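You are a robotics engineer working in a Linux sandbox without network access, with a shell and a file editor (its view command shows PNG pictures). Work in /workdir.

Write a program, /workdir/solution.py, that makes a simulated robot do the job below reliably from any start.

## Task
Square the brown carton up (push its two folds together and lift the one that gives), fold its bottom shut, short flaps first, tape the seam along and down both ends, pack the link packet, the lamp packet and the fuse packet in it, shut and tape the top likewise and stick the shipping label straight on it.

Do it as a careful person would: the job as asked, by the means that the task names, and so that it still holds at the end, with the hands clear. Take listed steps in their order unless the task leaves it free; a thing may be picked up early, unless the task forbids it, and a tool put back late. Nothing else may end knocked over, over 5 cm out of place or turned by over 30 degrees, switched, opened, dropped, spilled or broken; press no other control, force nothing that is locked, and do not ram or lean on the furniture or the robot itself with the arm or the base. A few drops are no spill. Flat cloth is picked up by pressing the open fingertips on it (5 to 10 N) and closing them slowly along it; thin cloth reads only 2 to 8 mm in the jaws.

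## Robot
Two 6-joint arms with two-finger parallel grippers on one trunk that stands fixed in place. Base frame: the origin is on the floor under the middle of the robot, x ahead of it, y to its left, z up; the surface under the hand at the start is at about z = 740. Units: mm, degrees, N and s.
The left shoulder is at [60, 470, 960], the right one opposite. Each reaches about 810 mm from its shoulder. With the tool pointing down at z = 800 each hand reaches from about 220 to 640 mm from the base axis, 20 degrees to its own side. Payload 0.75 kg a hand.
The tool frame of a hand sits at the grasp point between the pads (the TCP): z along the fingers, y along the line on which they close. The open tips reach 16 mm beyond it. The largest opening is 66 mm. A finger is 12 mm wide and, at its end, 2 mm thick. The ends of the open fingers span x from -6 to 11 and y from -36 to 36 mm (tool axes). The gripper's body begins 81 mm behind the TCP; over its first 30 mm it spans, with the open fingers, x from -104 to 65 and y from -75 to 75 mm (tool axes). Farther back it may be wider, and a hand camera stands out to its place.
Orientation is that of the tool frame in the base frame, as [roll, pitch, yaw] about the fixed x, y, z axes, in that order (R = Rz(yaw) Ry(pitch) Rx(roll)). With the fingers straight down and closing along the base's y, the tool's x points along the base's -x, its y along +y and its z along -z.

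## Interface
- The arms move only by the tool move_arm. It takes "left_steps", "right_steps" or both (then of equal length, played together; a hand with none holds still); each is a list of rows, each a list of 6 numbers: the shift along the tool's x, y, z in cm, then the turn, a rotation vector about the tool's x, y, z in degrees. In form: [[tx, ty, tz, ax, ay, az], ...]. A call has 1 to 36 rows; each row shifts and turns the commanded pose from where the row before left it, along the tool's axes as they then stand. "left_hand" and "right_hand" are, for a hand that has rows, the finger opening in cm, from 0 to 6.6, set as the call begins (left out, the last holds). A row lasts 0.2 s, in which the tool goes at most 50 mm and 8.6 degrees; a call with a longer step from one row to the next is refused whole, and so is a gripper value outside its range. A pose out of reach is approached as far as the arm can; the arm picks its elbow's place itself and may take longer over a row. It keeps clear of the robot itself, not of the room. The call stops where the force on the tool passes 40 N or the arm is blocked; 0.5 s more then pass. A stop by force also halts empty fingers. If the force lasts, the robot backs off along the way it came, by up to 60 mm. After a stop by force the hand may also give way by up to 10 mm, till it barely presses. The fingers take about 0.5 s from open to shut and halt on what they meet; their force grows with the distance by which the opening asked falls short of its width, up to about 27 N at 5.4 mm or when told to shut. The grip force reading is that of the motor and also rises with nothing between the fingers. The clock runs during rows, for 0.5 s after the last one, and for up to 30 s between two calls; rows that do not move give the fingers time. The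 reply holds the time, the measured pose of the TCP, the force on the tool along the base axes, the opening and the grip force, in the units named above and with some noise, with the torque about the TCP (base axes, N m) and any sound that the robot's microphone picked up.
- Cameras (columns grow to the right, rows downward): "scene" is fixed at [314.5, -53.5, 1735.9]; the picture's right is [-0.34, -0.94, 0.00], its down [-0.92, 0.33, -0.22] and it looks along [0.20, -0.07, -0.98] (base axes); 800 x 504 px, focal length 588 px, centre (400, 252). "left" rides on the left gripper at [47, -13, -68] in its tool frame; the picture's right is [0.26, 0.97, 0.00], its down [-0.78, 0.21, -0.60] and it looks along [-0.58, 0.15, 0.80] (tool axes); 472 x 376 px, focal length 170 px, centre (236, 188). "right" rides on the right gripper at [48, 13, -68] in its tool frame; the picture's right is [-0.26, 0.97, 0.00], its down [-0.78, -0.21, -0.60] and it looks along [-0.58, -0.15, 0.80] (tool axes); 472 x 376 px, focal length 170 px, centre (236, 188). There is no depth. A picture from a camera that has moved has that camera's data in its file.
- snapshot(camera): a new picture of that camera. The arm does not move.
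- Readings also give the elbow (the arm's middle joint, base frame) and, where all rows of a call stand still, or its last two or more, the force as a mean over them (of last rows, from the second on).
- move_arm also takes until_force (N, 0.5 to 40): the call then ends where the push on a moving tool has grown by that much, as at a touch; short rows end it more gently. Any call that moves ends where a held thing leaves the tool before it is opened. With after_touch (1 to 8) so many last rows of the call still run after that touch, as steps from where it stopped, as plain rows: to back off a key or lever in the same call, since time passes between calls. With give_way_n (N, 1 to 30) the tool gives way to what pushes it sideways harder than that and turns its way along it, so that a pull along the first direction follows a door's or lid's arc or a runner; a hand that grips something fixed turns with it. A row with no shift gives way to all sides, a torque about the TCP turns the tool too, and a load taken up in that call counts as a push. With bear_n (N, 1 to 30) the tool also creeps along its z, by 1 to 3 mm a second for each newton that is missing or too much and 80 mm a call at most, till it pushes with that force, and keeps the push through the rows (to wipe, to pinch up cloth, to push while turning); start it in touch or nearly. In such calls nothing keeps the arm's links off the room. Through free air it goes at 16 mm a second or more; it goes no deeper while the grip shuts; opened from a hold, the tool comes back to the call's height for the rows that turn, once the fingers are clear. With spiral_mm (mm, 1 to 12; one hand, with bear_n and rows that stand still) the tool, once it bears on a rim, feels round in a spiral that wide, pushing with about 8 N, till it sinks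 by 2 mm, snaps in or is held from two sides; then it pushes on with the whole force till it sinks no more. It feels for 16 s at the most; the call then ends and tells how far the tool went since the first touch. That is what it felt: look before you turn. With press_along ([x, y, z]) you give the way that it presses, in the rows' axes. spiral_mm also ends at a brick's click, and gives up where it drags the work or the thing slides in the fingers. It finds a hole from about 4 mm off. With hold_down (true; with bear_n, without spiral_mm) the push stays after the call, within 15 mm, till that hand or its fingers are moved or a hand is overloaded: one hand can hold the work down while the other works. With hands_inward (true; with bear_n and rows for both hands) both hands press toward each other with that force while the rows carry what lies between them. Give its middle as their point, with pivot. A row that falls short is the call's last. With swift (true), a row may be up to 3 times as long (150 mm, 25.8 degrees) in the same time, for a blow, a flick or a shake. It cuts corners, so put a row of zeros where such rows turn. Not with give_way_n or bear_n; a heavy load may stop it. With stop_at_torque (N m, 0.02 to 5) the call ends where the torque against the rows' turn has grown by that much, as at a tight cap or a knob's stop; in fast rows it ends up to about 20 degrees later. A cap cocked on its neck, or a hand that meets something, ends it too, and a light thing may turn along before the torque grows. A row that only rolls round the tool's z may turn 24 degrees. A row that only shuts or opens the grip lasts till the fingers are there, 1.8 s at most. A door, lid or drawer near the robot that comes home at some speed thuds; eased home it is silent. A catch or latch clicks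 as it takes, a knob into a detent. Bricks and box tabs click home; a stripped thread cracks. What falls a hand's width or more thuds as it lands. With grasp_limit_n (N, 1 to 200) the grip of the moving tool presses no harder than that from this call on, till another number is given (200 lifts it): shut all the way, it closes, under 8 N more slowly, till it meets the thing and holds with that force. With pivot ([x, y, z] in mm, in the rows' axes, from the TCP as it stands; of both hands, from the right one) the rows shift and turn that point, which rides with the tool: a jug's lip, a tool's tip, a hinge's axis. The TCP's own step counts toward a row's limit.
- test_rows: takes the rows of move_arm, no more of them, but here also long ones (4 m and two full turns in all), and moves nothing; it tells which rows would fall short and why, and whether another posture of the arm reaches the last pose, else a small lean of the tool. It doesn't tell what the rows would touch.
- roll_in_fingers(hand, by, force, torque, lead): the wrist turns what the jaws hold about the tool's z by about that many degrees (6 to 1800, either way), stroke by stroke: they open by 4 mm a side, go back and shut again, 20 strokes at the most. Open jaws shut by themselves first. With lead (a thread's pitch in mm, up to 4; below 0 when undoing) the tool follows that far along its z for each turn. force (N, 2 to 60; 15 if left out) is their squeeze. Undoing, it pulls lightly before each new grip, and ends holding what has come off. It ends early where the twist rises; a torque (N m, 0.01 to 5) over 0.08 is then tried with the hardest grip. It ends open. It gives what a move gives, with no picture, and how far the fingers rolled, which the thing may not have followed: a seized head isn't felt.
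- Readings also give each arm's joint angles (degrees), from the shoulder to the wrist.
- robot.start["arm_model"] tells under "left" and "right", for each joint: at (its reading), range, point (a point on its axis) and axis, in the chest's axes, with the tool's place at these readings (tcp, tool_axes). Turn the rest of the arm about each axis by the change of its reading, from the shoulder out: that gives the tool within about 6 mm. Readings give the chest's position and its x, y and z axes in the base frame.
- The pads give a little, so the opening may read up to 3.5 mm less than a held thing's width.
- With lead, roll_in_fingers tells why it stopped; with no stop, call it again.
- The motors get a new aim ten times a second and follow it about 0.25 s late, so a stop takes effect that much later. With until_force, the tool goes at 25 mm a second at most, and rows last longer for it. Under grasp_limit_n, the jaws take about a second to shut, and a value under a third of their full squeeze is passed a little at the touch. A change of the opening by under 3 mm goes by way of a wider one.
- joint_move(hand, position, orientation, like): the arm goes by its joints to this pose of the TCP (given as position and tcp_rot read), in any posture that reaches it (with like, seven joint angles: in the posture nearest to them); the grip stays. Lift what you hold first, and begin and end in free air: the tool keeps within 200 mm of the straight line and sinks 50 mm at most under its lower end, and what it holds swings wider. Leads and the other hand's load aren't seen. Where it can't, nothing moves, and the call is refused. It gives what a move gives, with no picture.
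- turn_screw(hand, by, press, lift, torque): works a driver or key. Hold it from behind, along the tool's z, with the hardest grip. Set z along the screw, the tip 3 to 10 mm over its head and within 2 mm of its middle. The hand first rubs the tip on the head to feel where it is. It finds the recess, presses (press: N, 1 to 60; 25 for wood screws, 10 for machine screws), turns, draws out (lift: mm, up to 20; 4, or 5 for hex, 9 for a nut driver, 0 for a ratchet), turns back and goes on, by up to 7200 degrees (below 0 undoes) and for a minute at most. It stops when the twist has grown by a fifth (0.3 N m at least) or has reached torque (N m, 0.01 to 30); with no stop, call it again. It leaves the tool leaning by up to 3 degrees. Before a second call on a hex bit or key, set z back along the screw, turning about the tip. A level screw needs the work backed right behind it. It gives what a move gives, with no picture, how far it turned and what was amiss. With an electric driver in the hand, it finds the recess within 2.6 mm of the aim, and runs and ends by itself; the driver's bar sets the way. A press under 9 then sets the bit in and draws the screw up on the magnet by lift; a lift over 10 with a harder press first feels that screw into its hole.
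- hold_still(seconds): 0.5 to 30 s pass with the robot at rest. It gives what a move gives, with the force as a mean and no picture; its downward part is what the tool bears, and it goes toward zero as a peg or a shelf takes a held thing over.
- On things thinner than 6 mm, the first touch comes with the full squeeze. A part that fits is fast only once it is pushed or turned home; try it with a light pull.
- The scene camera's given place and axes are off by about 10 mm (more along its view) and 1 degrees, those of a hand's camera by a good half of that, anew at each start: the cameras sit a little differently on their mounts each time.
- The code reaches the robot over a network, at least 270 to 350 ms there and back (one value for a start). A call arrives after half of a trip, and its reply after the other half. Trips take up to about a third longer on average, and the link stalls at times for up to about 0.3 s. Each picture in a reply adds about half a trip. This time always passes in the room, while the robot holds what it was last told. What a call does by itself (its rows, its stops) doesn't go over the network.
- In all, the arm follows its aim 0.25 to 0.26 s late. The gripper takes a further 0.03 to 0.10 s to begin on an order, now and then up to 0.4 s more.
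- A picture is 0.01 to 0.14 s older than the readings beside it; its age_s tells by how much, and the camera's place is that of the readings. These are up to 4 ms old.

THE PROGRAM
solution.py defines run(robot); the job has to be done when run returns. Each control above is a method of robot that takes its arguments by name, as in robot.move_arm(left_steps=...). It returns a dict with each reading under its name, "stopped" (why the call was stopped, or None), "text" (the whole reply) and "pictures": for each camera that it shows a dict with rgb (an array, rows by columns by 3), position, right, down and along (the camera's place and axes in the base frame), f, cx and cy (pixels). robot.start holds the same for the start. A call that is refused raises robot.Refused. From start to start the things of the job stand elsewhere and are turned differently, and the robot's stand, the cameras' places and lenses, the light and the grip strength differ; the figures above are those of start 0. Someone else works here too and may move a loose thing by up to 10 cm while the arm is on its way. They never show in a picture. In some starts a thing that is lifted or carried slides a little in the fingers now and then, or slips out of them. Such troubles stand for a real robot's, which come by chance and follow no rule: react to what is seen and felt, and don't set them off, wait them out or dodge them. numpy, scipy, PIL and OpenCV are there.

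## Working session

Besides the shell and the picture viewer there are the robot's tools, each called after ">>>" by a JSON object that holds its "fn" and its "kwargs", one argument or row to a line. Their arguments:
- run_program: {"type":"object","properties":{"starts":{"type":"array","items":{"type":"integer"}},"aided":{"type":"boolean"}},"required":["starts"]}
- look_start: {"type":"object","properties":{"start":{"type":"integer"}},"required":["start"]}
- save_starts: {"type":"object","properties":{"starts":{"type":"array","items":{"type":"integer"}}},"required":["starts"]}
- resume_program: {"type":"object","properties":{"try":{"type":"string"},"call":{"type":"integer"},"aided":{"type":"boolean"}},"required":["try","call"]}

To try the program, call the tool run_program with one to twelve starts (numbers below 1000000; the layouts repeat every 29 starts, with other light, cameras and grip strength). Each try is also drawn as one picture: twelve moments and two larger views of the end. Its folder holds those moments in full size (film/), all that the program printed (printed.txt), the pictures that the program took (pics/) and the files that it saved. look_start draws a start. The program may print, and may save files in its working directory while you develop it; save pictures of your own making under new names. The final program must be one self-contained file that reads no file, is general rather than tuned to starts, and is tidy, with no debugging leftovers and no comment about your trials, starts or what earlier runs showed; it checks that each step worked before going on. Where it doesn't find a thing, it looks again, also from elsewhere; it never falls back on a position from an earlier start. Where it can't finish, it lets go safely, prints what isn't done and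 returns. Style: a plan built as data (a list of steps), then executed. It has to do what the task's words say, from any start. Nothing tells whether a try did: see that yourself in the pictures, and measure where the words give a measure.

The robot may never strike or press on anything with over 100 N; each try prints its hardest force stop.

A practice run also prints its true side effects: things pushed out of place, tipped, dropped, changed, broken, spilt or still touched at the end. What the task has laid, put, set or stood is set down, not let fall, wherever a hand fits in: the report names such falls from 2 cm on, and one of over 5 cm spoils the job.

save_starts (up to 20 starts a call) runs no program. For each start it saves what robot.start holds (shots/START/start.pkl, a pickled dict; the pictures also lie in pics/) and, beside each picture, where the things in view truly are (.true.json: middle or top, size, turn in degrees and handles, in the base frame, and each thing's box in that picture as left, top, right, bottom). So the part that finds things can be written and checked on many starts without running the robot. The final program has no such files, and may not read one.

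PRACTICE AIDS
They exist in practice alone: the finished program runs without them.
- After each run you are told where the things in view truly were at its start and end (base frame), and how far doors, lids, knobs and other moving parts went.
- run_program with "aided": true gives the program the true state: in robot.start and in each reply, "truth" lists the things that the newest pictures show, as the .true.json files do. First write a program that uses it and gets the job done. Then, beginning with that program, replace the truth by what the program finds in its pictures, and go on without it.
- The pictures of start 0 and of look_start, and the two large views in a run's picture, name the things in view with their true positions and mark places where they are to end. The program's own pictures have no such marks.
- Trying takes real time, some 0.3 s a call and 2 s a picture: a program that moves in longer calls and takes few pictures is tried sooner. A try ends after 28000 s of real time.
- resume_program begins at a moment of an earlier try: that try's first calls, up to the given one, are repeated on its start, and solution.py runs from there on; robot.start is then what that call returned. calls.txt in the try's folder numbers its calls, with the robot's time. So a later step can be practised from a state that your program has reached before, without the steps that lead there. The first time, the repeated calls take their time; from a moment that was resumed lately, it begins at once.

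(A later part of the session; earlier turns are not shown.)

```bash
cd /workdir && cat src/i_flaps.py src/k_label.py
```

```text
# ---------------------------------------------------------------- folding the flaps
# Places and poses here are in the rim's frame. A side is -1 for near or left, 1 for far or right.

SIDE = {"left": -1, "right": 1}
NEAR, FAR = -1, 1
HOLD = -25 * Z      # the left hand's push on the shut flaps
SPRUNG = 45.0       # a flap that has been shut springs back no farther than to this angle


def on_short(side, angle, r, off=0.0, y=0.0, slant=0.0):
    """The tool with its fingertips on a short flap that is folded by angle, r from its hinge."""
    tilt = np.interp(angle, (0, 90, 122), (50, 42, 35))
    toe = angle < 90 - tilt
    point = (side * LONG / 2, y, -4) + spin(-Y * side * angle) @ (side * (CARD + off), 0, r + 10 * toe)
    return tips_at(point, tilted(tilt, 90 + 90 * side + slant), TOE if toe else HEEL)


def on_long(side, x, angle, r, off=0.0):
    """A point on a long flap's outer face."""
    return (x, side * WIDE / 2, 0) + spin(X * side * angle) @ (0, side * (CARD + off), r)


def fork(short, near, off=0.0, out=0.0):
    """The left hand astride the near long flap, with its inner fingertip on the short flap."""
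    return about(-Y * WIDE / 2, -X * near) @ shifted(on_short(-1, short, 36, off, -WIDE / 2 - 1), -out * X)


def on_far(angle, off=0.0):
    return tips_at(on_long(FAR, 15, angle, 60 - angle / 15, off), spin(X * (angle / 6 - 30)) @ tilted(42, 180), HEEL)


def on_near(slant, tilt, angle, r, off=0.0):
    """The shut left fingers lie almost flat, so that reaching across the seam they hold both flaps."""
    return tips_at(on_long(NEAR, -25, angle, r, off + 2), tilted(tilt, slant, slant + 98))


class Folding(Squaring):
    """Shutting the upper end of the carton."""

    def flap_index(self, side):
        return FLAPS[self.upper_end].start + (0 if side == self.upper_end else 2)

    def flap(self, side):
        return self.carton[self.flap_index(side)]

    def bear(self, direction, force):
        return self.rim[:3, :3] @ direction * force

    def holding(self, angle, r, off=0.0):
        """The left hand on the near flap, as nearly square to the seam as it can reach, in the base frame."""
        tilt, farthest = (67, 82) if r > 40 else (48 - 5 * self.upper_end, r)
        slant = next((slant for slant in range(78, 48, -1) if self.left.postures(
            shifted(self.rim @ on_near(slant, tilt, 90, farthest), (5, -8, 0)))), 48)
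        return self.rim @ on_near(slant, tilt, angle, r, off)

    def hold_flaps(self, r):
        """Set the left fingers down on the shut flaps, r from the near hinge, and bear on them."""
        self.settle("left")
        self.move(left=self.holding(90, r, -2), push={"left": -8 * Z}, speed=30, rest=2)
        self.left.way_out = [self.holding(90, r, 55)]
        if (at(self.left.aimed, TIP) - at(self.left.now, TIP))[2] > 9:
            raise Trouble("the left fingers have missed the flaps")
        self.left.anchor()
        self.move(push={"left": HOLD})
        self.make_up("left")

    def let_flaps_spring(self):
        """Take the upper long flaps to be as far open as they may be: from above, half shut looks like shut."""
        self.carton[FLAPS[self.upper_end]][::2] = np.minimum(self.carton[FLAPS[self.upper_end]][::2], SPRUNG)

    def fold_shorts(self):
        """Fold both short flaps in beyond square, so that they stay nearly shut."""
        self.let_flaps_spring()
        if self.flap(FAR) > 30:
            return
        angles = (0, 0, 10, 20, 30, 40, 50, 60, 75, 90, 105, 122)
        slant = {"left": np.interp(self.carton[0], (385, 425), (0, 22)), "right": 0}
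        ways = {name: [self.rim @ on_short(side, a, 33, 20 * (k == 0), 0, slant[name]) for k, a in enumerate(angles)]
                for name, side in SIDE.items()}
        self.reach(**ways, left_hand=2.8, right_hand=2.8)
        self.settle(*HANDS)
        self.move(**ways, speed=50, rest=2, push={
            name: [self.bear(spin(-Y * side * a) @ X, -side * np.interp(a, (0, 20, 50, 90), (0, 9, 9, 6))) for a in angles]
            for name, side in SIDE.items()})
        if max(gap(arm.now, arm.aimed)[0] for arm in self.arms.values()) > 18:
            raise Trouble("a short flap does not fold")
        self.creased.add(self.upper_end)
        self.move(**{name: [self.rim @ on_short(side, a, 33, 10 * (a < 60)) for a in (90, 70, 55)]
                     for name, side in SIDE.items()}, push={name: 0 * Z for name in HANDS}, speed=60)
        self.carton[FLAPS[self.upper_end]][1::2] = 80

    def catch_shorts(self, onward):
        """Hold the short flaps down and tip the near long flap over them; the right hand is then to go onward."""
        near = self.flap(NEAR)
        self.reach(left=self.rim @ [fork(55, near, 10, 55), fork(91, near), fork(89, 42)],
                   right=self.rim @ [on_short(1, 55, 45, 10, 25), *onward], left_hand=2.8, right_hand=0)
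        self.locate("left", flaps=3)
        near = self.flap(NEAR)
        self.move(left=self.rim @ fork(55, near, 10, 45), right=self.rim @ on_short(1, 55, 45, 10, 25))
        self.settle(*HANDS)
        self.left.way_out = self.rim @ [fork(55, near, 10, 55)]
        self.move(left=self.rim @ fork(55, near, 10), speed=70)
        self.move(left=self.rim @ [fork(a, near) for a in (70, 91)],
                  right=self.rim @ [on_short(1, a, 45, 0, 25) for a in (70, 97)],
                  push={name: -2 * Z for name in HANDS}, speed=40, rest=1)
        self.move(left=self.rim @ fork(89, near), left_hand=0, grasp_limit_n=200, rest=3)
        self.left.way_out = self.rim @ [fork(89, 25, *away) @ pose(-9 * Y) for away in ((0, 0), (14, 3), (16, 58))]
        self.move(left=self.rim @ fork(89, 42), turn=20, rest=1)
        self.carton[self.flap_index(NEAR)] = 18
        self.move(right=shifted(self.right.aimed, 100 * Z), push={"right": 0 * Z})

    def fold_far(self):
        """Fold the far long flap and hold it. If it already lies over the short ones, they need no catching."""
        forked, far = self.flap(FAR) <= 30, self.flap(FAR)
        way = [shifted(on_far(far, 15), 45 * Z), on_far(far, 10), on_far(90)]
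        if forked:
            self.catch_shorts([shifted(way[0], 8 * Y), *way])
        else:
            self.reach(right=self.rim @ way, right_hand=0)
        self.move(right=self.rim @ way[:2])
        self.settle("right")
        yielded = 0 * Z
        for angles in np.split(np.linspace(far, 90, 9), 3):
            pushes = np.array([self.bear(spin(X * max(a - 10, 25)) @ Y, -9 * (a != far)) if forked else (far - a) / 5 * Z
                               for a in angles])
            self.move(right=[shifted(self.rim @ on_far(a), yielded) for a in angles], speed=25,
                      push={"right": pushes, "left": (pushes * (-0.75, -0.75, 0) - 3 * Z) * forked})
            yielded = (at(self.left.now, TIP) - at(self.left.aimed, TIP)) * (1, 1, 0) * forked
            if np.linalg.norm(yielded) > 22:
                raise Trouble("the carton gives way to the push on its far flap")
        self.move(push={"right": -20 * Z}, rest=1)
        if at(inv(self.rim) @ self.right.now, HEEL)[2] > 17:
            raise Trouble("the far flap does not fold")
        self.carton[self.flap_index(FAR)] = 90
        if forked:
            self.move(left=self.rim @ fork(89, 25), push={"left": 0 * Z})
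            self.move(left=self.left.way_out[0], left_hand=2.2, rest=1)
            self.move(left=self.left.way_out[1], speed=50)
            self.move(left=self.left.way_out[2], speed=50)
            if gap(self.left.now, self.left.aimed)[0] > 12:
                raise Trouble("the left fingers hang on the carton")
            self.left.way_out = []

    def fold_near(self):
        """Fold the near long flap, and end with the left fingers holding both down."""
        def near():
            return min(self.flap(NEAR), SPRUNG)

        def hover():
            return [shifted(self.holding(near(), 55, 30), 25 * Z), self.holding(near(), 55, 10), self.holding(90, 82),
                    self.holding(90, 20)]

        self.reach(left=hover(), left_hand=0)
        self.locate("left", flaps=8)
        self.reach(left=hover())
        self.move(left=hover()[1])
        self.settle("left")
        angles = np.linspace(near(), 90, 7)
        self.move(left=[self.holding(a, 55) for a in angles], speed=50, rest=1,
                  push={"left": [self.bear(spin(-X * a) @ Y, 7 * (a != angles[0])) for a in angles]})
        self.move(left=[self.holding(90, 55, 14), self.holding(90, 82, 16)], push={"left": 0 * Z}, speed=50, rest=1)
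        self.hold_flaps(82)
        self.move(push={"right": 0 * Z})
        self.move(right=self.rim @ [on_far(90, 30), tips_at((150, 0, 90), tilted(25, 180))], right_hand=6.6)
        self.carton[FLAPS[self.upper_end]] = 90
        self.locate("right", flaps=12)
        if min(self.flap(NEAR), self.flap(FAR)) < 72:
            raise Trouble("the long flaps are not held down")
        self.carton[FLAPS[self.upper_end]] = 90


# ---------------------------------------------------------------- the label

LABEL_SPOT = pose((0, -35, CARD))       # in the rim's frame: along the seam, on the near half
LABEL_GRIP = -35 * X


def on_label(point, tilt, skew):
    """The tool with its pads above and below the label, in the label's frame; skew turns it in their plane."""
    return tips_at(point, tilted(tilt, 0, 90) @ spin(Y * skew))


def label_in_hand(skew, numbers):
    """The held label's pose in the tool, from how far it has slid along and across, drooped and turned."""
    along, across, droop, turn = numbers
    return (inv(on_label(0 * X, 90, skew)) @ pose(R=spin(Y * droop) @ spin(Z * turn))
            @ pose((along, across, 0) - LABEL_GRIP))


class Labelling(Folding):
    """The left hand peels the label off and lays it down; the right one presses it on."""

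    def peeling_way(self, skew):
        T = on_table(*self.places["label"], FEEDER_TOP)
        return [T @ on_label((x, 0, z), 68, skew) for x, z in ((-100, 35), (-68, 3), (-35, -2), (-65, 0), (-135, 12),
                                                             (-135, 110))]

    def laying_way(self, skew, sits=(0, 0, 0, 0)):
        """Down along an arc about the label's far end, which touches first."""
        along, across, _, turn = sits
        T = self.rim @ LABEL_SPOT @ pose((50, -across, 0), spin(-Z * turn))
        return [T @ on_label(spin(Y * angle) @ -X * (84 + along) + up * Z, 52, skew)
                for angle, up in ((46, 25), (46, 0), (35, 0), (20, 0), (10, 0), (3, 0))]

    def dab(self, x, z=0.0):
        """The right fingertips on or over the label."""
        return self.rim @ LABEL_SPOT @ tips_at((x, 0, z), tilted(25, 180), HEEL)

    def gauge_label(self, skew):
        """Look how the label sits in the left hand."""
        self.left.held = []
        share, sits = best_fit(self.views("right"), lambda p: [(LABEL, self.left.now @ label_in_hand(skew, p))],
                               [(0, 0, 8, turn) for turn in (0, -12, 12)], (4, 6, 5, 8), "white", None, (14, 9, 5, 3))
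        if share < 0.2:
            raise Trouble("the label is not in the fingers")
        self.left.held = [(LABEL, label_in_hand(skew, sits))]
        return sits

    def label_skew(self):
        """The least by which the hand must take the label askew in order to reach it."""
        for skew in sorted(range(-25, 46, 5), key=abs):
            if self.left.entry([shifted(tool, (10, -10, 0)) for tool in self.peeling_way(skew)]) is not None:
                return skew
        raise Trouble("the label is out of reach")

    def peel_label(self):
        self.park()
        self.find("label")
        skew = self.label_skew()
        if abs(skew) > 5:
            self.stations["labelling"] = self.stations["taping"] + skew * Z
            self.stand("labelling", 90)
            self.park()
        self.reach(left=self.peeling_way(skew), left_hand=6.6)
        self.find("label", hands=("left",))
        way = self.peeling_way(skew)
        self.reach(left=way)
        self.move(left=way[1], left_hand=2.4, speed=60)
        self.settle("left")
        self.move(left=way[2], speed=40)
        self.settle("left")
        self.grip(5, 200, left=0)
        self.taken["left"] = ("label", skew)
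        self.move(left=way[3:], speed=40)
        self.left.held = [(LABEL, label_in_hand(skew, (0, 0, 8, 0)))]

    def put_label_back(self):
        way = [shifted(tool, 6 * Z) for tool in self.peeling_way(self.taken["left"][1])[2:]]
        self.reach(left=way[::-1])
        self.move(left=way[::-1], speed=40)
        self.let_go("left", 24)
        self.move(left=way, speed=40)

    def lay_label(self):
        if self.labelled:
            return
        if "left" in self.taken and find_label(self.views())[0] > 0.3:
            self.let_go("left", 66)
        if "left" not in self.taken:
            self.peel_label()
        skew = self.taken["left"][1]
        self.reach(right=[self.dab(125, 45), self.dab(-40)], right_hand=6.6)
        self.locate("right")
        way = self.laying_way(skew)
        self.reach(left=[shifted(way[0], self.bear(X, -60) + 40 * Z), *way])
        self.move(left=way[0], speed=70)
        way = self.laying_way(skew, self.gauge_label(skew))
        self.move(left=way[0], speed=40)
        self.settle("left")
        self.move(left=way[1:], speed=40, rest=1)
        self.move(right=self.dab(20, 22), right_hand=3)
        self.move(right=self.dab(20), push={"right": -8 * Z}, speed=40, rest=2)
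        self.labelled = True
        self.let_go("left", 6)
        self.move(left=shifted(way[-1], self.bear(X, -30)), speed=30)
        self.move(left=shifted(way[-1], self.bear(X, -110) + 70 * Z))
        self.move(right=self.dab(20, 15), push={"right": 0 * Z})

    def press_label(self):
        places = (0, -20, -40, 40)
        way = [self.dab(x, z) for x in places for z in (12, 0, 0, 12)]
        self.reach(right=way, right_hand=3)
        self.move(right=way, push={"right": [-force * Z for _ in places for force in (0, 3, 9, 0)]}, speed=60)
        self.move(right=self.dab(110, 70), right_hand=6.6)

    def check_label(self):
        self.park("left")
        self.locate("right")
        share, (along, across, turn) = fit(
            self.views("right"), lambda p: [(LABEL, self.rim @ LABEL_SPOT @ pose((*p[:2], 0), spin(Z * p[2])))],
            (0, 0, 0), (12, 12, 8), "white", None, (16, 10, 5, 3))
        if share < 0.4 or abs(turn) > 8 or max(abs(along) - 35, -across) > 12:
            raise Trouble("the label does not lie straight on the carton")
```

```bash
cd /workdir && cat dev/lib.py dev/sum.sh dev/lg.sh dev/tc.sh dev/ed.py dev/build.sh && ls runs | tail -15
```

```text
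import os,glob,pickle,time,sys,json
os.environ.setdefault('OMP_NUM_THREADS','1')
for _f in sorted(glob.glob('/workdir/src/*.py')): exec(compile(open(_f).read(),_f,'exec'))
from scipy.optimize import least_squares
np.set_printoptions(precision=1, suppress=True, linewidth=200)
sys.path.append('/workdir/tmp')
from mont import mont
def draw(view,parts=(),s=1.0,col=(0,255,0),im=None):
    if im is None: im=cv2.resize(cv2.cvtColor(np.uint8(view.rgb),cv2.COLOR_RGB2BGR),None,fx=s,fy=s,interpolation=cv2.INTER_CUBIC)
    if len(parts):
        for p in view.outline(parts,4)[2]: cv2.circle(im,tuple(np.int32((p+.5)*s*16-8)),12,col,-1,cv2.LINE_AA,4)
    return im
class Proxy:
    def __init__(s,robot,n=0): s._r=robot; s.n=n; s.start=robot.start; s.last=robot.start; s.Refused=robot.Refused; s.truth={}; s.note(robot.start)
    def note(s,r):
        if 'truth' in r: s.truth={t['name'].replace('brown carton ',''):t for t in r['truth']}
        for l in r.get('text','').split('\n'):
            if l and not l.startswith(('left_','right_','time_s','chest','taken')) and 'joints allow' not in l and 'stops so far' not in l: print(f'  [{s.n}]',l[:200])
    def __getattr__(s,k):
        def f(**kw):
            s.n+=1; r=getattr(s._r,k)(**kw); s.note(r)
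            if 'time_s' in r: s.last=r
            return r
        return f
def sig(r): return np.r_[r['time_s'],r['left_joint angles'],r['right_joint angles']]
def check(b,name,wait=True):
    if wait: b.wait(0.5)
    keep(b)
    p=b.robot; d={k:v for k,v in b.__dict__.items() if k!='robot'}
    pickle.dump((sig(p.last),p.n,d),open(f'ck_{name}.pkl','wb')); print(f'CK {name} call {p.n} t {p.last["time_s"]}')
def saved(run,call):
    f=open(f'/workdir/runs/{run}/states.pkl','rb'); best=None
    while True:
        try: n,d=pickle.load(f)
        except EOFError: return best
        if n<=call: best=d
def keep(b):
    with open('states.pkl','ab') as f: pickle.dump((b.robot.n,{k:v for k,v in b.__dict__.items() if k not in('robot','views')}),f)
def begin(robot,run=None,call=None,cls=None):
    sys.stdout=open('log.txt','w',buffering=1)
    cls=cls or globals().get('Job',Bench); p=Proxy(robot)
    if run:
        b=cls.__new__(cls); b.__dict__.update(saved(run,call)); b.robot=p; p.n=call; b.resumed=run
        fresh=cls(Proxy(type('R',(),dict(start=pickle.load(open('/workdir/shots/0/start.pkl','rb')),Refused=None))))
        for o,n in [(b,fresh)]+[(b.arms[h],fresh.arms[h]) for h in HANDS]:
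            for k,v in n.__dict__.items(): o.__dict__.setdefault(k,v)
        return b
    if robot.start['time_s']>0:
        best=None
        for f in sorted(glob.glob('/workdir/runs/*/ck_*.pkl'),key=os.path.getmtime)[::-1][:600]:
            try: s,n,d=pickle.load(open(f,'rb'))
            except Exception: continue
            e=abs(s-sig(robot.start)).sum()
            if best is None or e<best[0]: best=(e,f,n,d)
            if e<.01: break
        b=cls.__new__(cls); b.__dict__.update(best[3]); b.robot=p; p.n=best[2]; b.resumed=best[1].split('ck_')[-1][:-4]; print('resumed',best[1][13:],round(best[0],1))
        return b
    b=cls(p); b.resumed=None; return b
def tr(b):
    T=b.robot.truth; o=''
    for n,t in T.items():
        if 'now' in t: o+=f" {''.join(w[0] for w in n.split()[:2])}={t['now']:.0f}"
        elif n in('brown carton','red tape gun'): o+=f" {n.split()[-1]}={np.array(t['centre'],int)} y{t['yaw']:.0f} t{t['tilt']}"
    return o
def st(b,h):
    a=b.arms[h]; return f"{h[0]}: tip {at(a.now,TIP)} err {at(a.now,TIP)-at(a.aimed,TIP)} dq {a.q-a.goal} F {a.force} w {a.opening}"
FILM=[]
def shot(b,name='scene',centre=(430,-170,800),size=520,parts=(),tag='',px=380):
    v=b.look(name); im=draw(v,parts)
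    if name=='scene':
        c=v.project(np.array(centre,float)); r=size/2*v.f/np.linalg.norm(v.camera[:3,3]-centre); s=px/(2*r)
        im=cv2.warpAffine(im,np.array([[s,0,px/2-s*c[0]],[0,s,px*.4-s*c[1]]]),(px,int(px*.8)),flags=cv2.INTER_CUBIC)
    else: im=cv2.resize(im[::-1,::-1],(px,int(px*.8)),interpolation=cv2.INTER_AREA)
    im=np.uint8(255*(im/255.)**.75); cv2.putText(im,f'{b.robot.n} {tag}',(3,14),0,.45,(0,255,255),1)
    FILM.append(im); mont(FILM,'m.png',4); return v
START=int(os.getcwd().split('start')[-1].split('_')[0]) if 'start' in os.getcwd() else -1
def tg(b):
    t=b.robot.truth.get('red tape gun')
    if not t: return 'no gun'
    I=inv(b.right.now); c=at(I,t['centre']); h=at(I,t['handles'][0]) if 'handles' in t else c*0; d=c-h
    return f"gun tilt {t['tilt']} in tool: c {c} h {h} swing {np.degrees(np.arctan2(d[0],d[2])):.1f} pry {np.degrees(np.arctan2(d[1],np.hypot(d[0],d[2]))):.1f} low {t['foot_top_z'][0]}"
def true_roller(b):
    """roller frame in the tool: z=u, y=v, x=-w"""
    t=b.robot.truth['red tape gun']; I=inv(b.right.now); c=at(I,t['centre']); d=c-at(I,t['handles'][0])
    R=spin(Y*np.degrees(np.arctan2(d[0],d[2]))); return pose(c+R@[0,-51,143],R)
def s2(b,h,P=None):
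    a=b.arms[h]; P=TIP if P is None else P[:3,3]; return f"{h[0]} {at(a.now,P).round()} e{(at(a.now,P)-at(a.aimed,P)).round()} F{a.force.round()}".replace('.','')
DRY=False
_take=Body.take
def _logged(b,r):
    o=_take(b,r); keep(b)
    with open('joints.txt','a') as f:
        for h,a in b.arms.items():
            J=a.jacobian(a.q); tau=-(np.degrees(J[:3].T@a.force)/1000+J[3:].T@np.array(r[h+'_moment']))
            f.write(' '.join(f'{v:.3f}' for v in np.r_[h=='right',a.q,a.refine(a.told,a.refine(a.told,a.goal))-a.q,tau,a.sag(a.q)])+'\n')
    return o
Body.take=_logged
_look=Bench.look
def _kept(b,name):
    v=_look(b,name)
    pickle.dump(dict(name=name,png=cv2.imencode('.png',np.uint8(v.rgb))[1],f=v.f,centre=v.centre,camera=v.camera,balance=v.balance,
        arms={h:(a.now,a.opening,a.q,[a.base@F for F in a.frames(a.q+a.offset)]) for h,a in b.arms.items()},truth=b.robot.truth,state=getattr(b,'carton',None)),open(f'v{b.robot.n:03d}_{name}.pkl','wb'))
    return v
Bench.look=_kept
def load_view(f):
    d=pickle.load(open(f,'rb')); C=d['camera']
    v=View(d['name'],dict(rgb=cv2.imdecode(d['png'],1),f=d['f'],cx=d['centre'][0]+.5,cy=d['centre'][1]+.5,position=C[:3,3],along=C[:3,2],right=C[:3,0]),d['balance'])
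    for h,(T,w,q,F) in d['arms'].items(): v.blockers+=placed(fingers(round(w))+HAND_SOLIDS*(h!=v.name),T)+[(s,F[k]) for k,s in LINK_SOLIDS.items() if h!=v.name]
    v.truth,v.arms,v.state=d['truth'],d['arms'],d['state']; return v
def true_skew(T):
    for n,f in (('left wall',lambda a:a),('right wall',lambda a:a),('back wall',lambda a:180-a)):
        if n in T: return f(T[n]['now'])
    return 90.
SIDES=('front','right','back','left')
def true_state(T,guess):
    s=np.array(guess,float); s[SKEW]=true_skew(T) if any(n+' wall' in T for n in SIDES) else s[SKEW]
    names=['brown carton']+[n+' wall' for n in SIDES[1:]]+[f'{n} {e} flap' for e in ('bottom','top') for n in SIDES]
    for i,n in enumerate(names[4:]):
        if n in T: s[5+i]=T[n]['now']
    def res(x):
        t=s.copy(); t[:4]=x[:4]; M,parts=carton_model(t)
        r=[at(P,S.points.mean(0))+Z*x[4]-T[n]['centre'] for n,(S,P) in zip(names,parts) if n in T]
        if 'inside' in T: r.append(at(parts[0][1],[100,-42,70])+Z*x[4]-T['inside']['top'])
        return np.r_[np.ravel(r),.002*(x[:4]-s[:4])]
    o=least_squares(res,np.r_[s[:4],0]); s[:4]=o.x[:4]; true_state.extra=(round(o.x[4],1),round(abs(o.fun).max(),1)); return s
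def see(b,tag='',name='scene'):
    v=shot(b,name,tag=str(tag))
    if not DRY: b.carton=true_state(b.robot.truth,b.carton); print(tag,'|',b.carton[:5],b.carton[5:].round().astype(int),*true_state.extra)
    return carton_model(b.carton)[0]
def heard(b): return ' '.join(l for l in b.robot.last.get('text','').split('\n') if l.startswith('heard'))

def thumb(v,parts,centre,tag,px=300,size=560):
    im=draw(v,parts)
    if v.name=='scene':
        c=v.project(np.array(centre,float)); r=size/2*v.f/np.linalg.norm(v.camera[:3,3]-centre); s=px/(2*r)
        im=cv2.warpAffine(im,np.array([[s,0,px/2-s*c[0]],[0,s,px*.4-s*c[1]]]),(px,int(px*.8)),flags=cv2.INTER_CUBIC)
    else: im=cv2.resize(im[::-1,::-1],(px,int(px*.8)),interpolation=cv2.INTER_AREA)
    im=np.uint8(255*(im/255.)**.75); cv2.putText(im,tag,(3,14),0,.45,(0,255,255),1); return im
def _hook(cls,name,after):
    f=getattr(cls,name)
    def g(b,*a,**k):
        r=f(b,*a,**k)
        if not DRY:
            try: after(b,r,*a,**k)
            except Exception as e: print('hook',name,repr(e))
        return r
    setattr(cls,name,g)
_best=best_fit
def best_fit(*a,**k):
    r=_best(*a,**k); SH.append(round(float(r[0]),2)); return r
SH=[]
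def who(skip=('g','after','_located','_found','locate','find','_trace','play','move','stay','swing','reach','grip','_logged','take')):
    f=sys._getframe(1)
    while f.f_code.co_name in skip: f=f.f_back
    return f'{f.f_code.co_name}:{f.f_lineno}'
def _located(b,r,*a,**k):
    o=f'[{b.robot.n}] loc {who()} {b.carton[:5].round()} {SH[-1]}'
    if b.robot.truth:
        t=true_state(b.robot.truth,b.carton); e=b.carton-t; E=FLAPS[b.upper_end]; o+=f' err {e[:5]} fl {t[E].round()} {b.carton[E][::2].round()}'
        if abs(true_state.extra[0])>2 or true_state.extra[1]>3: o+=f' !{true_state.extra[0]},{true_state.extra[1]}'
    print(o)
def _found(b,r,*names,**k):
    o=f'[{b.robot.n}] find'
    for n in names:
        t=[t for m,t in b.robot.truth.items() if m in(n+' packet','red tape '+n,'shipping '+n)]
        o+=f' {n}{b.places[n].round()}'
        if t:
            e=b.places[n][:3]-np.r_[t[0]['centre'][:2],t[0]['yaw']+90*(n=='label')]; e[2]=wrap(e[2],180)
            if abs(e).max()>2.5: o+=f'E{e.round()}'
    print(o,SH[-len(names):])
def _trace(b,r,*a,**k):
    with open('trace.txt','a') as f: f.write(f"[{b.robot.n}] {who()} "+' '.join(s2(b,h,pose(b.arms[h].spot))+f' w{b.arms[h].opening:.0f}' for h in a[0])+' '+str(b.robot.last.get('heard') or '')+'\n')
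_hook(Bench,'locate',_located); _hook(Bench,'find',_found); _hook(Body,'play',_trace)
def _named(f):
    def g(b,*a):
        if not DRY: keep(b)
        print(f'DO {f.__name__} {" ".join(map(str,a))} call {b.robot.n} t {b.robot.last["time_s"]:.0f}')
        try: f(b,*a)
        except Exception:
            import traceback; print('  at',[f'{f.name}:{f.lineno}' for f in traceback.extract_tb(sys.exc_info()[2]) if f.name!='g'][:4],b.robot.n); raise
    return g
def steps(b,first=0,last=None,skip=0,tries=None,upto=None):
    for i,step in list(enumerate(PLAN))[first:last]:
        if not DRY: keep(b)
        print(f'STEP {i} {step.what} call {b.robot.n} t {b.robot.last["time_s"]:.0f}')
        acts=[(_named(f),*a) for f,*a in step.actions][skip if i==first else 0:upto]
        if not attempt(b,step._replace(actions=acts,tries=tries or step.tries)): print('FAILED'); return False
    if not DRY: keep(b)
    print(f'END call {b.robot.n} t {b.robot.last["time_s"]:.0f}'); return True
def _gun(b,r,*a):
    o=f'[{b.robot.n}] gun {who()} roller {b.roller[:3,3]} swing {spin_of(b.roller)[1]:.1f} w{b.right.opening}'
    if 'red tape gun' in b.robot.truth: o+=f" err {at(b.right.held[0][1],[0,0,29])-at(inv(b.right.now),b.robot.truth['red tape gun']['centre'])} true swing {tg(b).split('swing')[1][:5]}"
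    print(o)
def _label(b,r,*a):
    t=b.robot.truth.get('shipping label'); print(f'[{b.robot.n}] label',r,SH[-1],t and (at(inv(b.rim),t['centre']),wrap(t['yaw']-b.carton[2],90),t.get('tilt')))
_hook(Taping,'gauge_gun',_gun); _hook(Labelling,'gauge_label',_label)
def gun_true(b,snap='scene'):
    """true roller place in the true rim frame, real lean and side swing"""
    b.robot.snapshot(camera=snap); T=b.robot.truth; t=T.get('red tape gun')
    if not t: return 'no gun'
    s=true_state(T,b.carton); I=inv(pose(carton_model(s)[0][:3,3]+(48+true_state.extra[0])*Z,spin(Z*s[2])))
    c=at(I,t['centre']); d=c-at(I,t['handles'][0]); v=(I@b.right.now)[:3,1]; w=unit(np.cross(d,v)); u=spin(-w*10.4)@unit(d); v=np.cross(w,u)
    return f"roller {(c+143.5*u-52*v).round()} lean {np.degrees(np.arctan2(-u[0],-u[2])):.0f} side {np.degrees(np.arcsin(u[1])):.0f} nom {at(inv(b.rim)@b.right.now,b.roller[:3,3]).round()} w{b.right.opening} F{b.right.force.round()} c{s[:3].round()}".replace('. ',' ').replace('.]',']')
def _rolled(b,r,stops,*a,**k):
    if b.robot.truth and ROLL_LOG: print(f'[{b.robot.n}] roll',stops[-1],'off',np.round(a[0]) if a else '','miss',r.round(),gun_true(b))
ROLL_LOG=True
_hook(Taping,'roll',_rolled)
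#!/bin/bash
# sum.sh RUN : troubles of each start
for d in /workdir/runs/$1_start*; do echo "== ${d##*start} $(grep -E '^END|^FAILED' $d/log.txt)"; grep -E "^Trying|^  at|leant|thud|Error" $d/log.txt | sed -E "s/[]['\"]//g; s/Trying to [^:]*: /    /; s/a move was stopped: stopped in //; s/\(the readings.*//; s/; the commanded.*//" | cut -c1-130; done
#!/bin/bash
# lg.sh RUN FROMPATTERN [TOPATTERN]
sed -n "/$2/,/${3:-zzzz}/p" /workdir/runs/$1/log.txt | sed -E 's/ +/ /g; s/\. / /g; s/\.\]/]/g; s/\[ /[/g; s/ \]/]/g; s/-0([] ])/0\1/g' | cut -c1-170
#!/bin/bash
# tc.sh RUN FROM TO : trace lines
awk -v a=$2 -v b=$3 '{n=substr($1,2)+0} n>=a && n<=b' /workdir/runs/$1/trace.txt | sed -E 's/ +/ /g; s/\[ /[/g; s/-0([] ])/0\1/g'
def sub(f,a,b,n=1):
    f='/workdir/'+(f if '/' in f else [g for g in __import__('glob').glob('src/'+f+'*')][0])
    s=open(f).read(); assert s.count(a)>=1,(f,a); assert n==0 or s.count(a)==1,('many',f,a); open(f,'w').write(s.replace(a,b))
#!/bin/bash
cd /workdir
{ cat <<'H'
"""Squares up a flat carton, tapes its bottom, packs three packets in it, tapes its top and labels it.

The job is the list PLAN at the end of the file. Units are mm, degrees, N and s; poses are 4 x 4 matrices.
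"""
H
cat src/*.py; } > solution.py
python -m pyflakes solution.py 2>/dev/null; python -c "import ast;ast.parse(open('/workdir/solution.py').read())"; wc solution.py; awk 'length>124' solution.py | wc -l
063_start102
063_start103
063_start104
063_start105
064_start102
064_start116
064_start117
064_start118
064_start119
064_start120
064_start121
064_start122
064_start123
064_start144
064_start38
```

```bash
cd /workdir && grep -n "locate\|STEP\|Trying\|carry" runs/064_start121/printed.txt | head -60; echo; grep -n "gun\|STEP\|Trying" runs/064_start116/printed.txt | head -60
```

```text
(no output)
```

```bash
cd /workdir && dev/lg.sh 064_start121 "STEP 2" | head -40; echo; dev/lg.sh 064_start38 "STEP 0" | head -70; cat dev/dry.py | head -70
```

```text
STEP 2 square the carton up call 137 t 313
DO square call 137 t 313
[140] loc square:164 [442 -268 -59 0 2] 0.99
[143] loc lay_straight:66 [442 -269 -59 0 2] 0.99
[145] loc lay_straight:71 [442 -269 -59 0 2] 0.99
[155] loc lay_straight:66 [303 -162 -90 0 2] 0.92
[159] loc brace:88 [303 -163 -90 0 2] 0.93
[173] loc square:168 [301 -129 -91 0 65] 0.83
[177] loc brace:88 [302 -129 -91 0 65] 0.82
[190] loc square:175 [300 -115 -90 0 88] 0.85
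STEP 3 shut and tape its bottom call 190 t 411
DO stand taping -90 call 190 t 411
[193] loc stand:221 [300 -115 -90 0 88] 0.84
[200] loc carry:200 [300 -116 -90 0 88] 0.83
[212] loc carry:212 [368 -179 -86 -90 85] 0.71
[218] loc carry:200 [370 -179 -86 -90 84] 0.78
[227] loc carry:212 [344 -180 -54 -90 66] 0.62
[231] loc carry:200 [344 -180 -54 -90 66] 0.58
[247] loc carry:212 [355 -182 -26 -90 65] 0.67
[251] loc carry:200 [355 -181 -26 -90 65] 0.67
[265] loc carry:212 [358 -179 -22 -90 65] 0.69
[269] loc carry:200 [358 -178 -22 -90 65] 0.65
[284] loc carry:212 [356 -181 -24 -90 65] 0.68
[288] loc carry:200 [357 -179 -24 -90 65] 0.68
[302] loc carry:212 [363 -178 -24 -90 67] 0.73
 at ['stand:229'] 302
Trying to shut and tape its bottom: the carton does not come to stand where it should.
DO stand taping -90 call 309 t 642
[312] loc stand:221 [362 -179 -24 -90 67] 0.76
[316] loc carry:200 [363 -178 -24 -90 66] 0.68
[331] loc carry:212 [364 -180 -25 -90 66] 0.76
[335] loc carry:200 [365 -179 -25 -90 65] 0.68
[350] loc carry:212 [362 -179 -23 -90 66] 0.73
[354] loc carry:200 [362 -178 -23 -90 65] 0.65
[368] loc carry:212 [364 -179 -25 -90 67] 0.71
[372] loc carry:200 [364 -178 -25 -90 66] 0.69
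[387] loc carry:212 [360 -179 -27 -90 67] 0.7
[391] loc carry:200 [360 -178 -27 -90 66] 0.69
[406] loc carry:212 [367 -185 -24 -90 67] 0.36
[410] loc carry:200 [357 -179 -24 -90 66] 0.66

STEP 0 look the table over call 0 t 0
DO survey call 0 t 0
[35] find gun[500 -487 8] label[550 69 -28] link[494 200 -62] lamp[379 19 14] fuse[360 243 -24] [0.41, 0.74, 0.94, 0.89, 0.84]
DO choose_stations call 35 t 76
END call 35 t 76
[38] find gun[500 -490 6] [0.4]
 [42] stopped in row 18 (right hand): the held thing left the tool; the commanded pose is now the measured one
[47] find gun[524 -519 10] [0.44]
[51] find gun[523 -524 8] [0.38]
[57] gun _gun:191 roller [-79.9 -34 228.8] swing -20.9 w21.8
[59] gun _gun:191 roller [48.7 -34 238.2] swing 12.1 w21.8
[66] find gun[456 -526 -28 -90] [0.61]
[71] find gun[396 -618 -80] [0.24]
HOME [500.1 -489.5 6] [395.6 -618.4 -80.3]
[74] find gun[395 -618 -81] [0.29]
[81] gun _gun:191 roller [-88.2 -34 224.7] swing -23.0 w21.8
[83] gun _gun:191 roller [53.9 -34 237.8] swing 13.4 w21.8
[90] find gun[497 -487 7] [0.39]
NOW [496.5 -487 6.5]
[93] find gun[496 -487 7] [0.4]
[99] gun _gun:191 roller [-74.8 -34 230.3] swing -19.7 w21.8
[101] gun _gun:191 roller [70 -34 234.9] swing 17.3 w21.8
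[109] find gun[414 -521 -63] [0.24]
HOME [500.1 -489.5 6] [414 -521 -62.6]
[112] find gun[413 -523 -63] [0.34]
 [117] stopped in row 8 (right hand): the held thing left the tool; the commanded pose is now the measured one
[122] find gun[407 -522 -62] [0.29]
[126] find gun[406 -525 -63] [0.35]
[132] gun _gun:191 roller [-75.6 -34 227.4] swing -19.8 w21.8
[134] gun _gun:191 roller [58.4 -34 234.7] swing 14.5 w21.9
[141] find gun[494 -489 7] [0.4]
NOW [493.9 -488.8 6.6]
[144] find gun[494 -489 7] [0.41]
[150] gun _gun:191 roller [-75.6 -34 229.6] swing -20.0 w21.8
[152] gun _gun:191 roller [55 -34 238.4] swing 13.5 w21.6
[159] find gun[446 -513 -46] [0.26]
HOME [500.1 -489.5 6] [445.8 -512.9 -45.8]
[162] find gun[445 -515 -47] [0.25]
[168] gun _gun:191 roller [-84.8 -34 226.4] swing -22.2 w21.8
[170] gun _gun:191 roller [58.7 -34 236.9] swing 14.6 w21.8
[177] find gun[497 -488 7] [0.38]
NOW [496.8 -488.3 7]
[180] find gun[497 -489 7] [0.4]
[187] gun _gun:191 roller [-74.1 -34 231.3] swing -19.5 w21.8
[189] gun _gun:191 roller [55.6 -34 237] swing 13.9 w21.8
[197] find gun[442 -499 -33 -90] [0.67]
[202] find gun[408 -551 -49 -90] [0.6]
gun the gun stands on its edge
[212] find gun[407 -552 -50 -90] [0.61]
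[217] find gun[358 -585 -68 -90] [0.53]
gun the gun stands on its edge
[227] find label[550 69 -28] [0.78]
[232] find label[550 69 -27] [0.82]
[264] find label[709 -60 -8] [0.2]
"""python dev/dry.py LAYOUTS... : run the plan on an ideal kinematic robot with ideal eyes"""
import sys,os
sys.path.insert(0,'/workdir/dev')
import lib
from lib import *
lib.DRY=True
def layout(k):
    f=f'/workdir/ck/layout{k}.pkl'
    if not os.path.exists(f):
        s0=pickle.load(open(f'/workdir/shots/{k}/start.pkl','rb')); T={}
        for g in glob.glob(f'/workdir/shots/{k}/pics/*.true.json'): T.update({t['name'].replace('brown carton ',''):t for t in json.load(open(g))['things']})
        P=lambda n,a=0:np.r_[T[n]['centre'][:2],T[n]['yaw']+a]
        pl={n:P(n+' packet') for n in PACKETS}; pl['label']=P('shipping label',90); V=[View('scene',s0['pictures']['scene'])]
        pl['gun']=P('red tape gun') if 'red tape gun' in T else {1:np.r_[480,-470,10.],6:np.r_[464,-506,10.]}.get(k,find_gun(V)[1])
        c=true_state(T,flat_state(find_flat(V))); tb=search(V,"table",0,[oblong((0,400),(-800,0))],np.arange(-12,13,2),((100,700),(-560,560)),"grey")[0]
        pickle.dump((pl,c[:3],tb),open(f,'wb'))
    return pickle.load(open(f,'rb'))
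class Fake:
    Refused=KeyError; truth={}
    def __init__(s,k): s.start=pickle.load(open(f'/workdir/shots/{k}/start.pkl','rb')); s.n=0; s.last={'time_s':0}; s.L=layout(k)
    def __getattr__(s,k):
        def f(**kw):
            s.n+=1; s.last['time_s']+=.9+.2*max([len(v) for n,v in kw.items() if n.endswith('_steps')]+[0])
            for h in HANDS:
                if h+'_hand' in kw:
                    w=kw[h+'_hand']*10; a=s.b.arms[h]
                    for n,p in s.b.places.items():
                        if w==0 and clearance(placed(fingers(0),a.aimed),parts_of(n,p))<0: w={'gun':21.7,'label':0}.get(n) if n not in PACKETS else abs((inv(resting(n,p))@a.aimed)[:3,1]).round()@PACKETS[n]-1
                    a.opening=w
            return {}
        return f
def take(b,r):
    for a in b.arms.values(): a.q=a.goal.copy()
    if abs(b.right.push[1])>15: b.right.q=b.right.solve(shifted(b.right.now,12*Y),b.right.q)
def survey(b):
    pl,c,tb=b.robot.L; b.places={k:v.copy() for k,v in pl.items()}; b.carton=flat_state(c); b.table=on_table(*tb); b.scene=np.eye(4); b.park(); exec(os.environ.get('ODD',''))
Body.take=take; Bench.find=lambda *a,**k:None; Bench.locate=lambda *a,**k:0.; PLAN[0].actions[0]=(survey,)
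Job.seen_outside=lambda b,n:n in b.places; Job.seen_inside=lambda b,n:n not in b.places and not b.taken
_room=Body.room; _swing=Body.swing
def room(b,*a): r=_room(b,*a); b._r.append(r); return r
def swing(b,*a,**k):
    b._r=[]; _swing(b,*a,**k)
    if max(b._r)<0 or len(b._r)>16: print('   route',who(),len(b._r),round(max(b._r)))
Body.room=room; Body.swing=swing
_set=Job.set_packet
def setp(b,n,h,p): print('  ',n,h[0],round(np.degrees(np.arccos(-b.arms[h].aimed[2,2].clip(-1,1)))),p[:3].round().astype(int).tolist(),end=''); _set(b,n,h,p)
Job.set_packet=setp
if os.path.exists('/workdir/dev/dry_more.py'): exec(open('/workdir/dev/dry_more.py').read())
def go(r,last=None):
    b=r.b=Job(r); t=time.time()
    for i,step in enumerate(PLAN[:last]):
        try:
            for f,*a in step.actions: f(b,*a)
        except Trouble as e:
            import traceback; print(' FAIL',step.what,e,[f'{f.name}:{f.lineno}' for f in traceback.extract_tb(e.__traceback__)][1:4]); return False
    print(' ok',r.n,'calls',round(r.last['time_s']),'s cpu',round(time.time()-t)); report(); return True
if __name__=='__main__':
    for k in sys.argv[2:] or range(19):
        r=Fake(int(k)); print(k,r.L[2][:2].astype(int),end=''); go(r,int(sys.argv[1]))
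```

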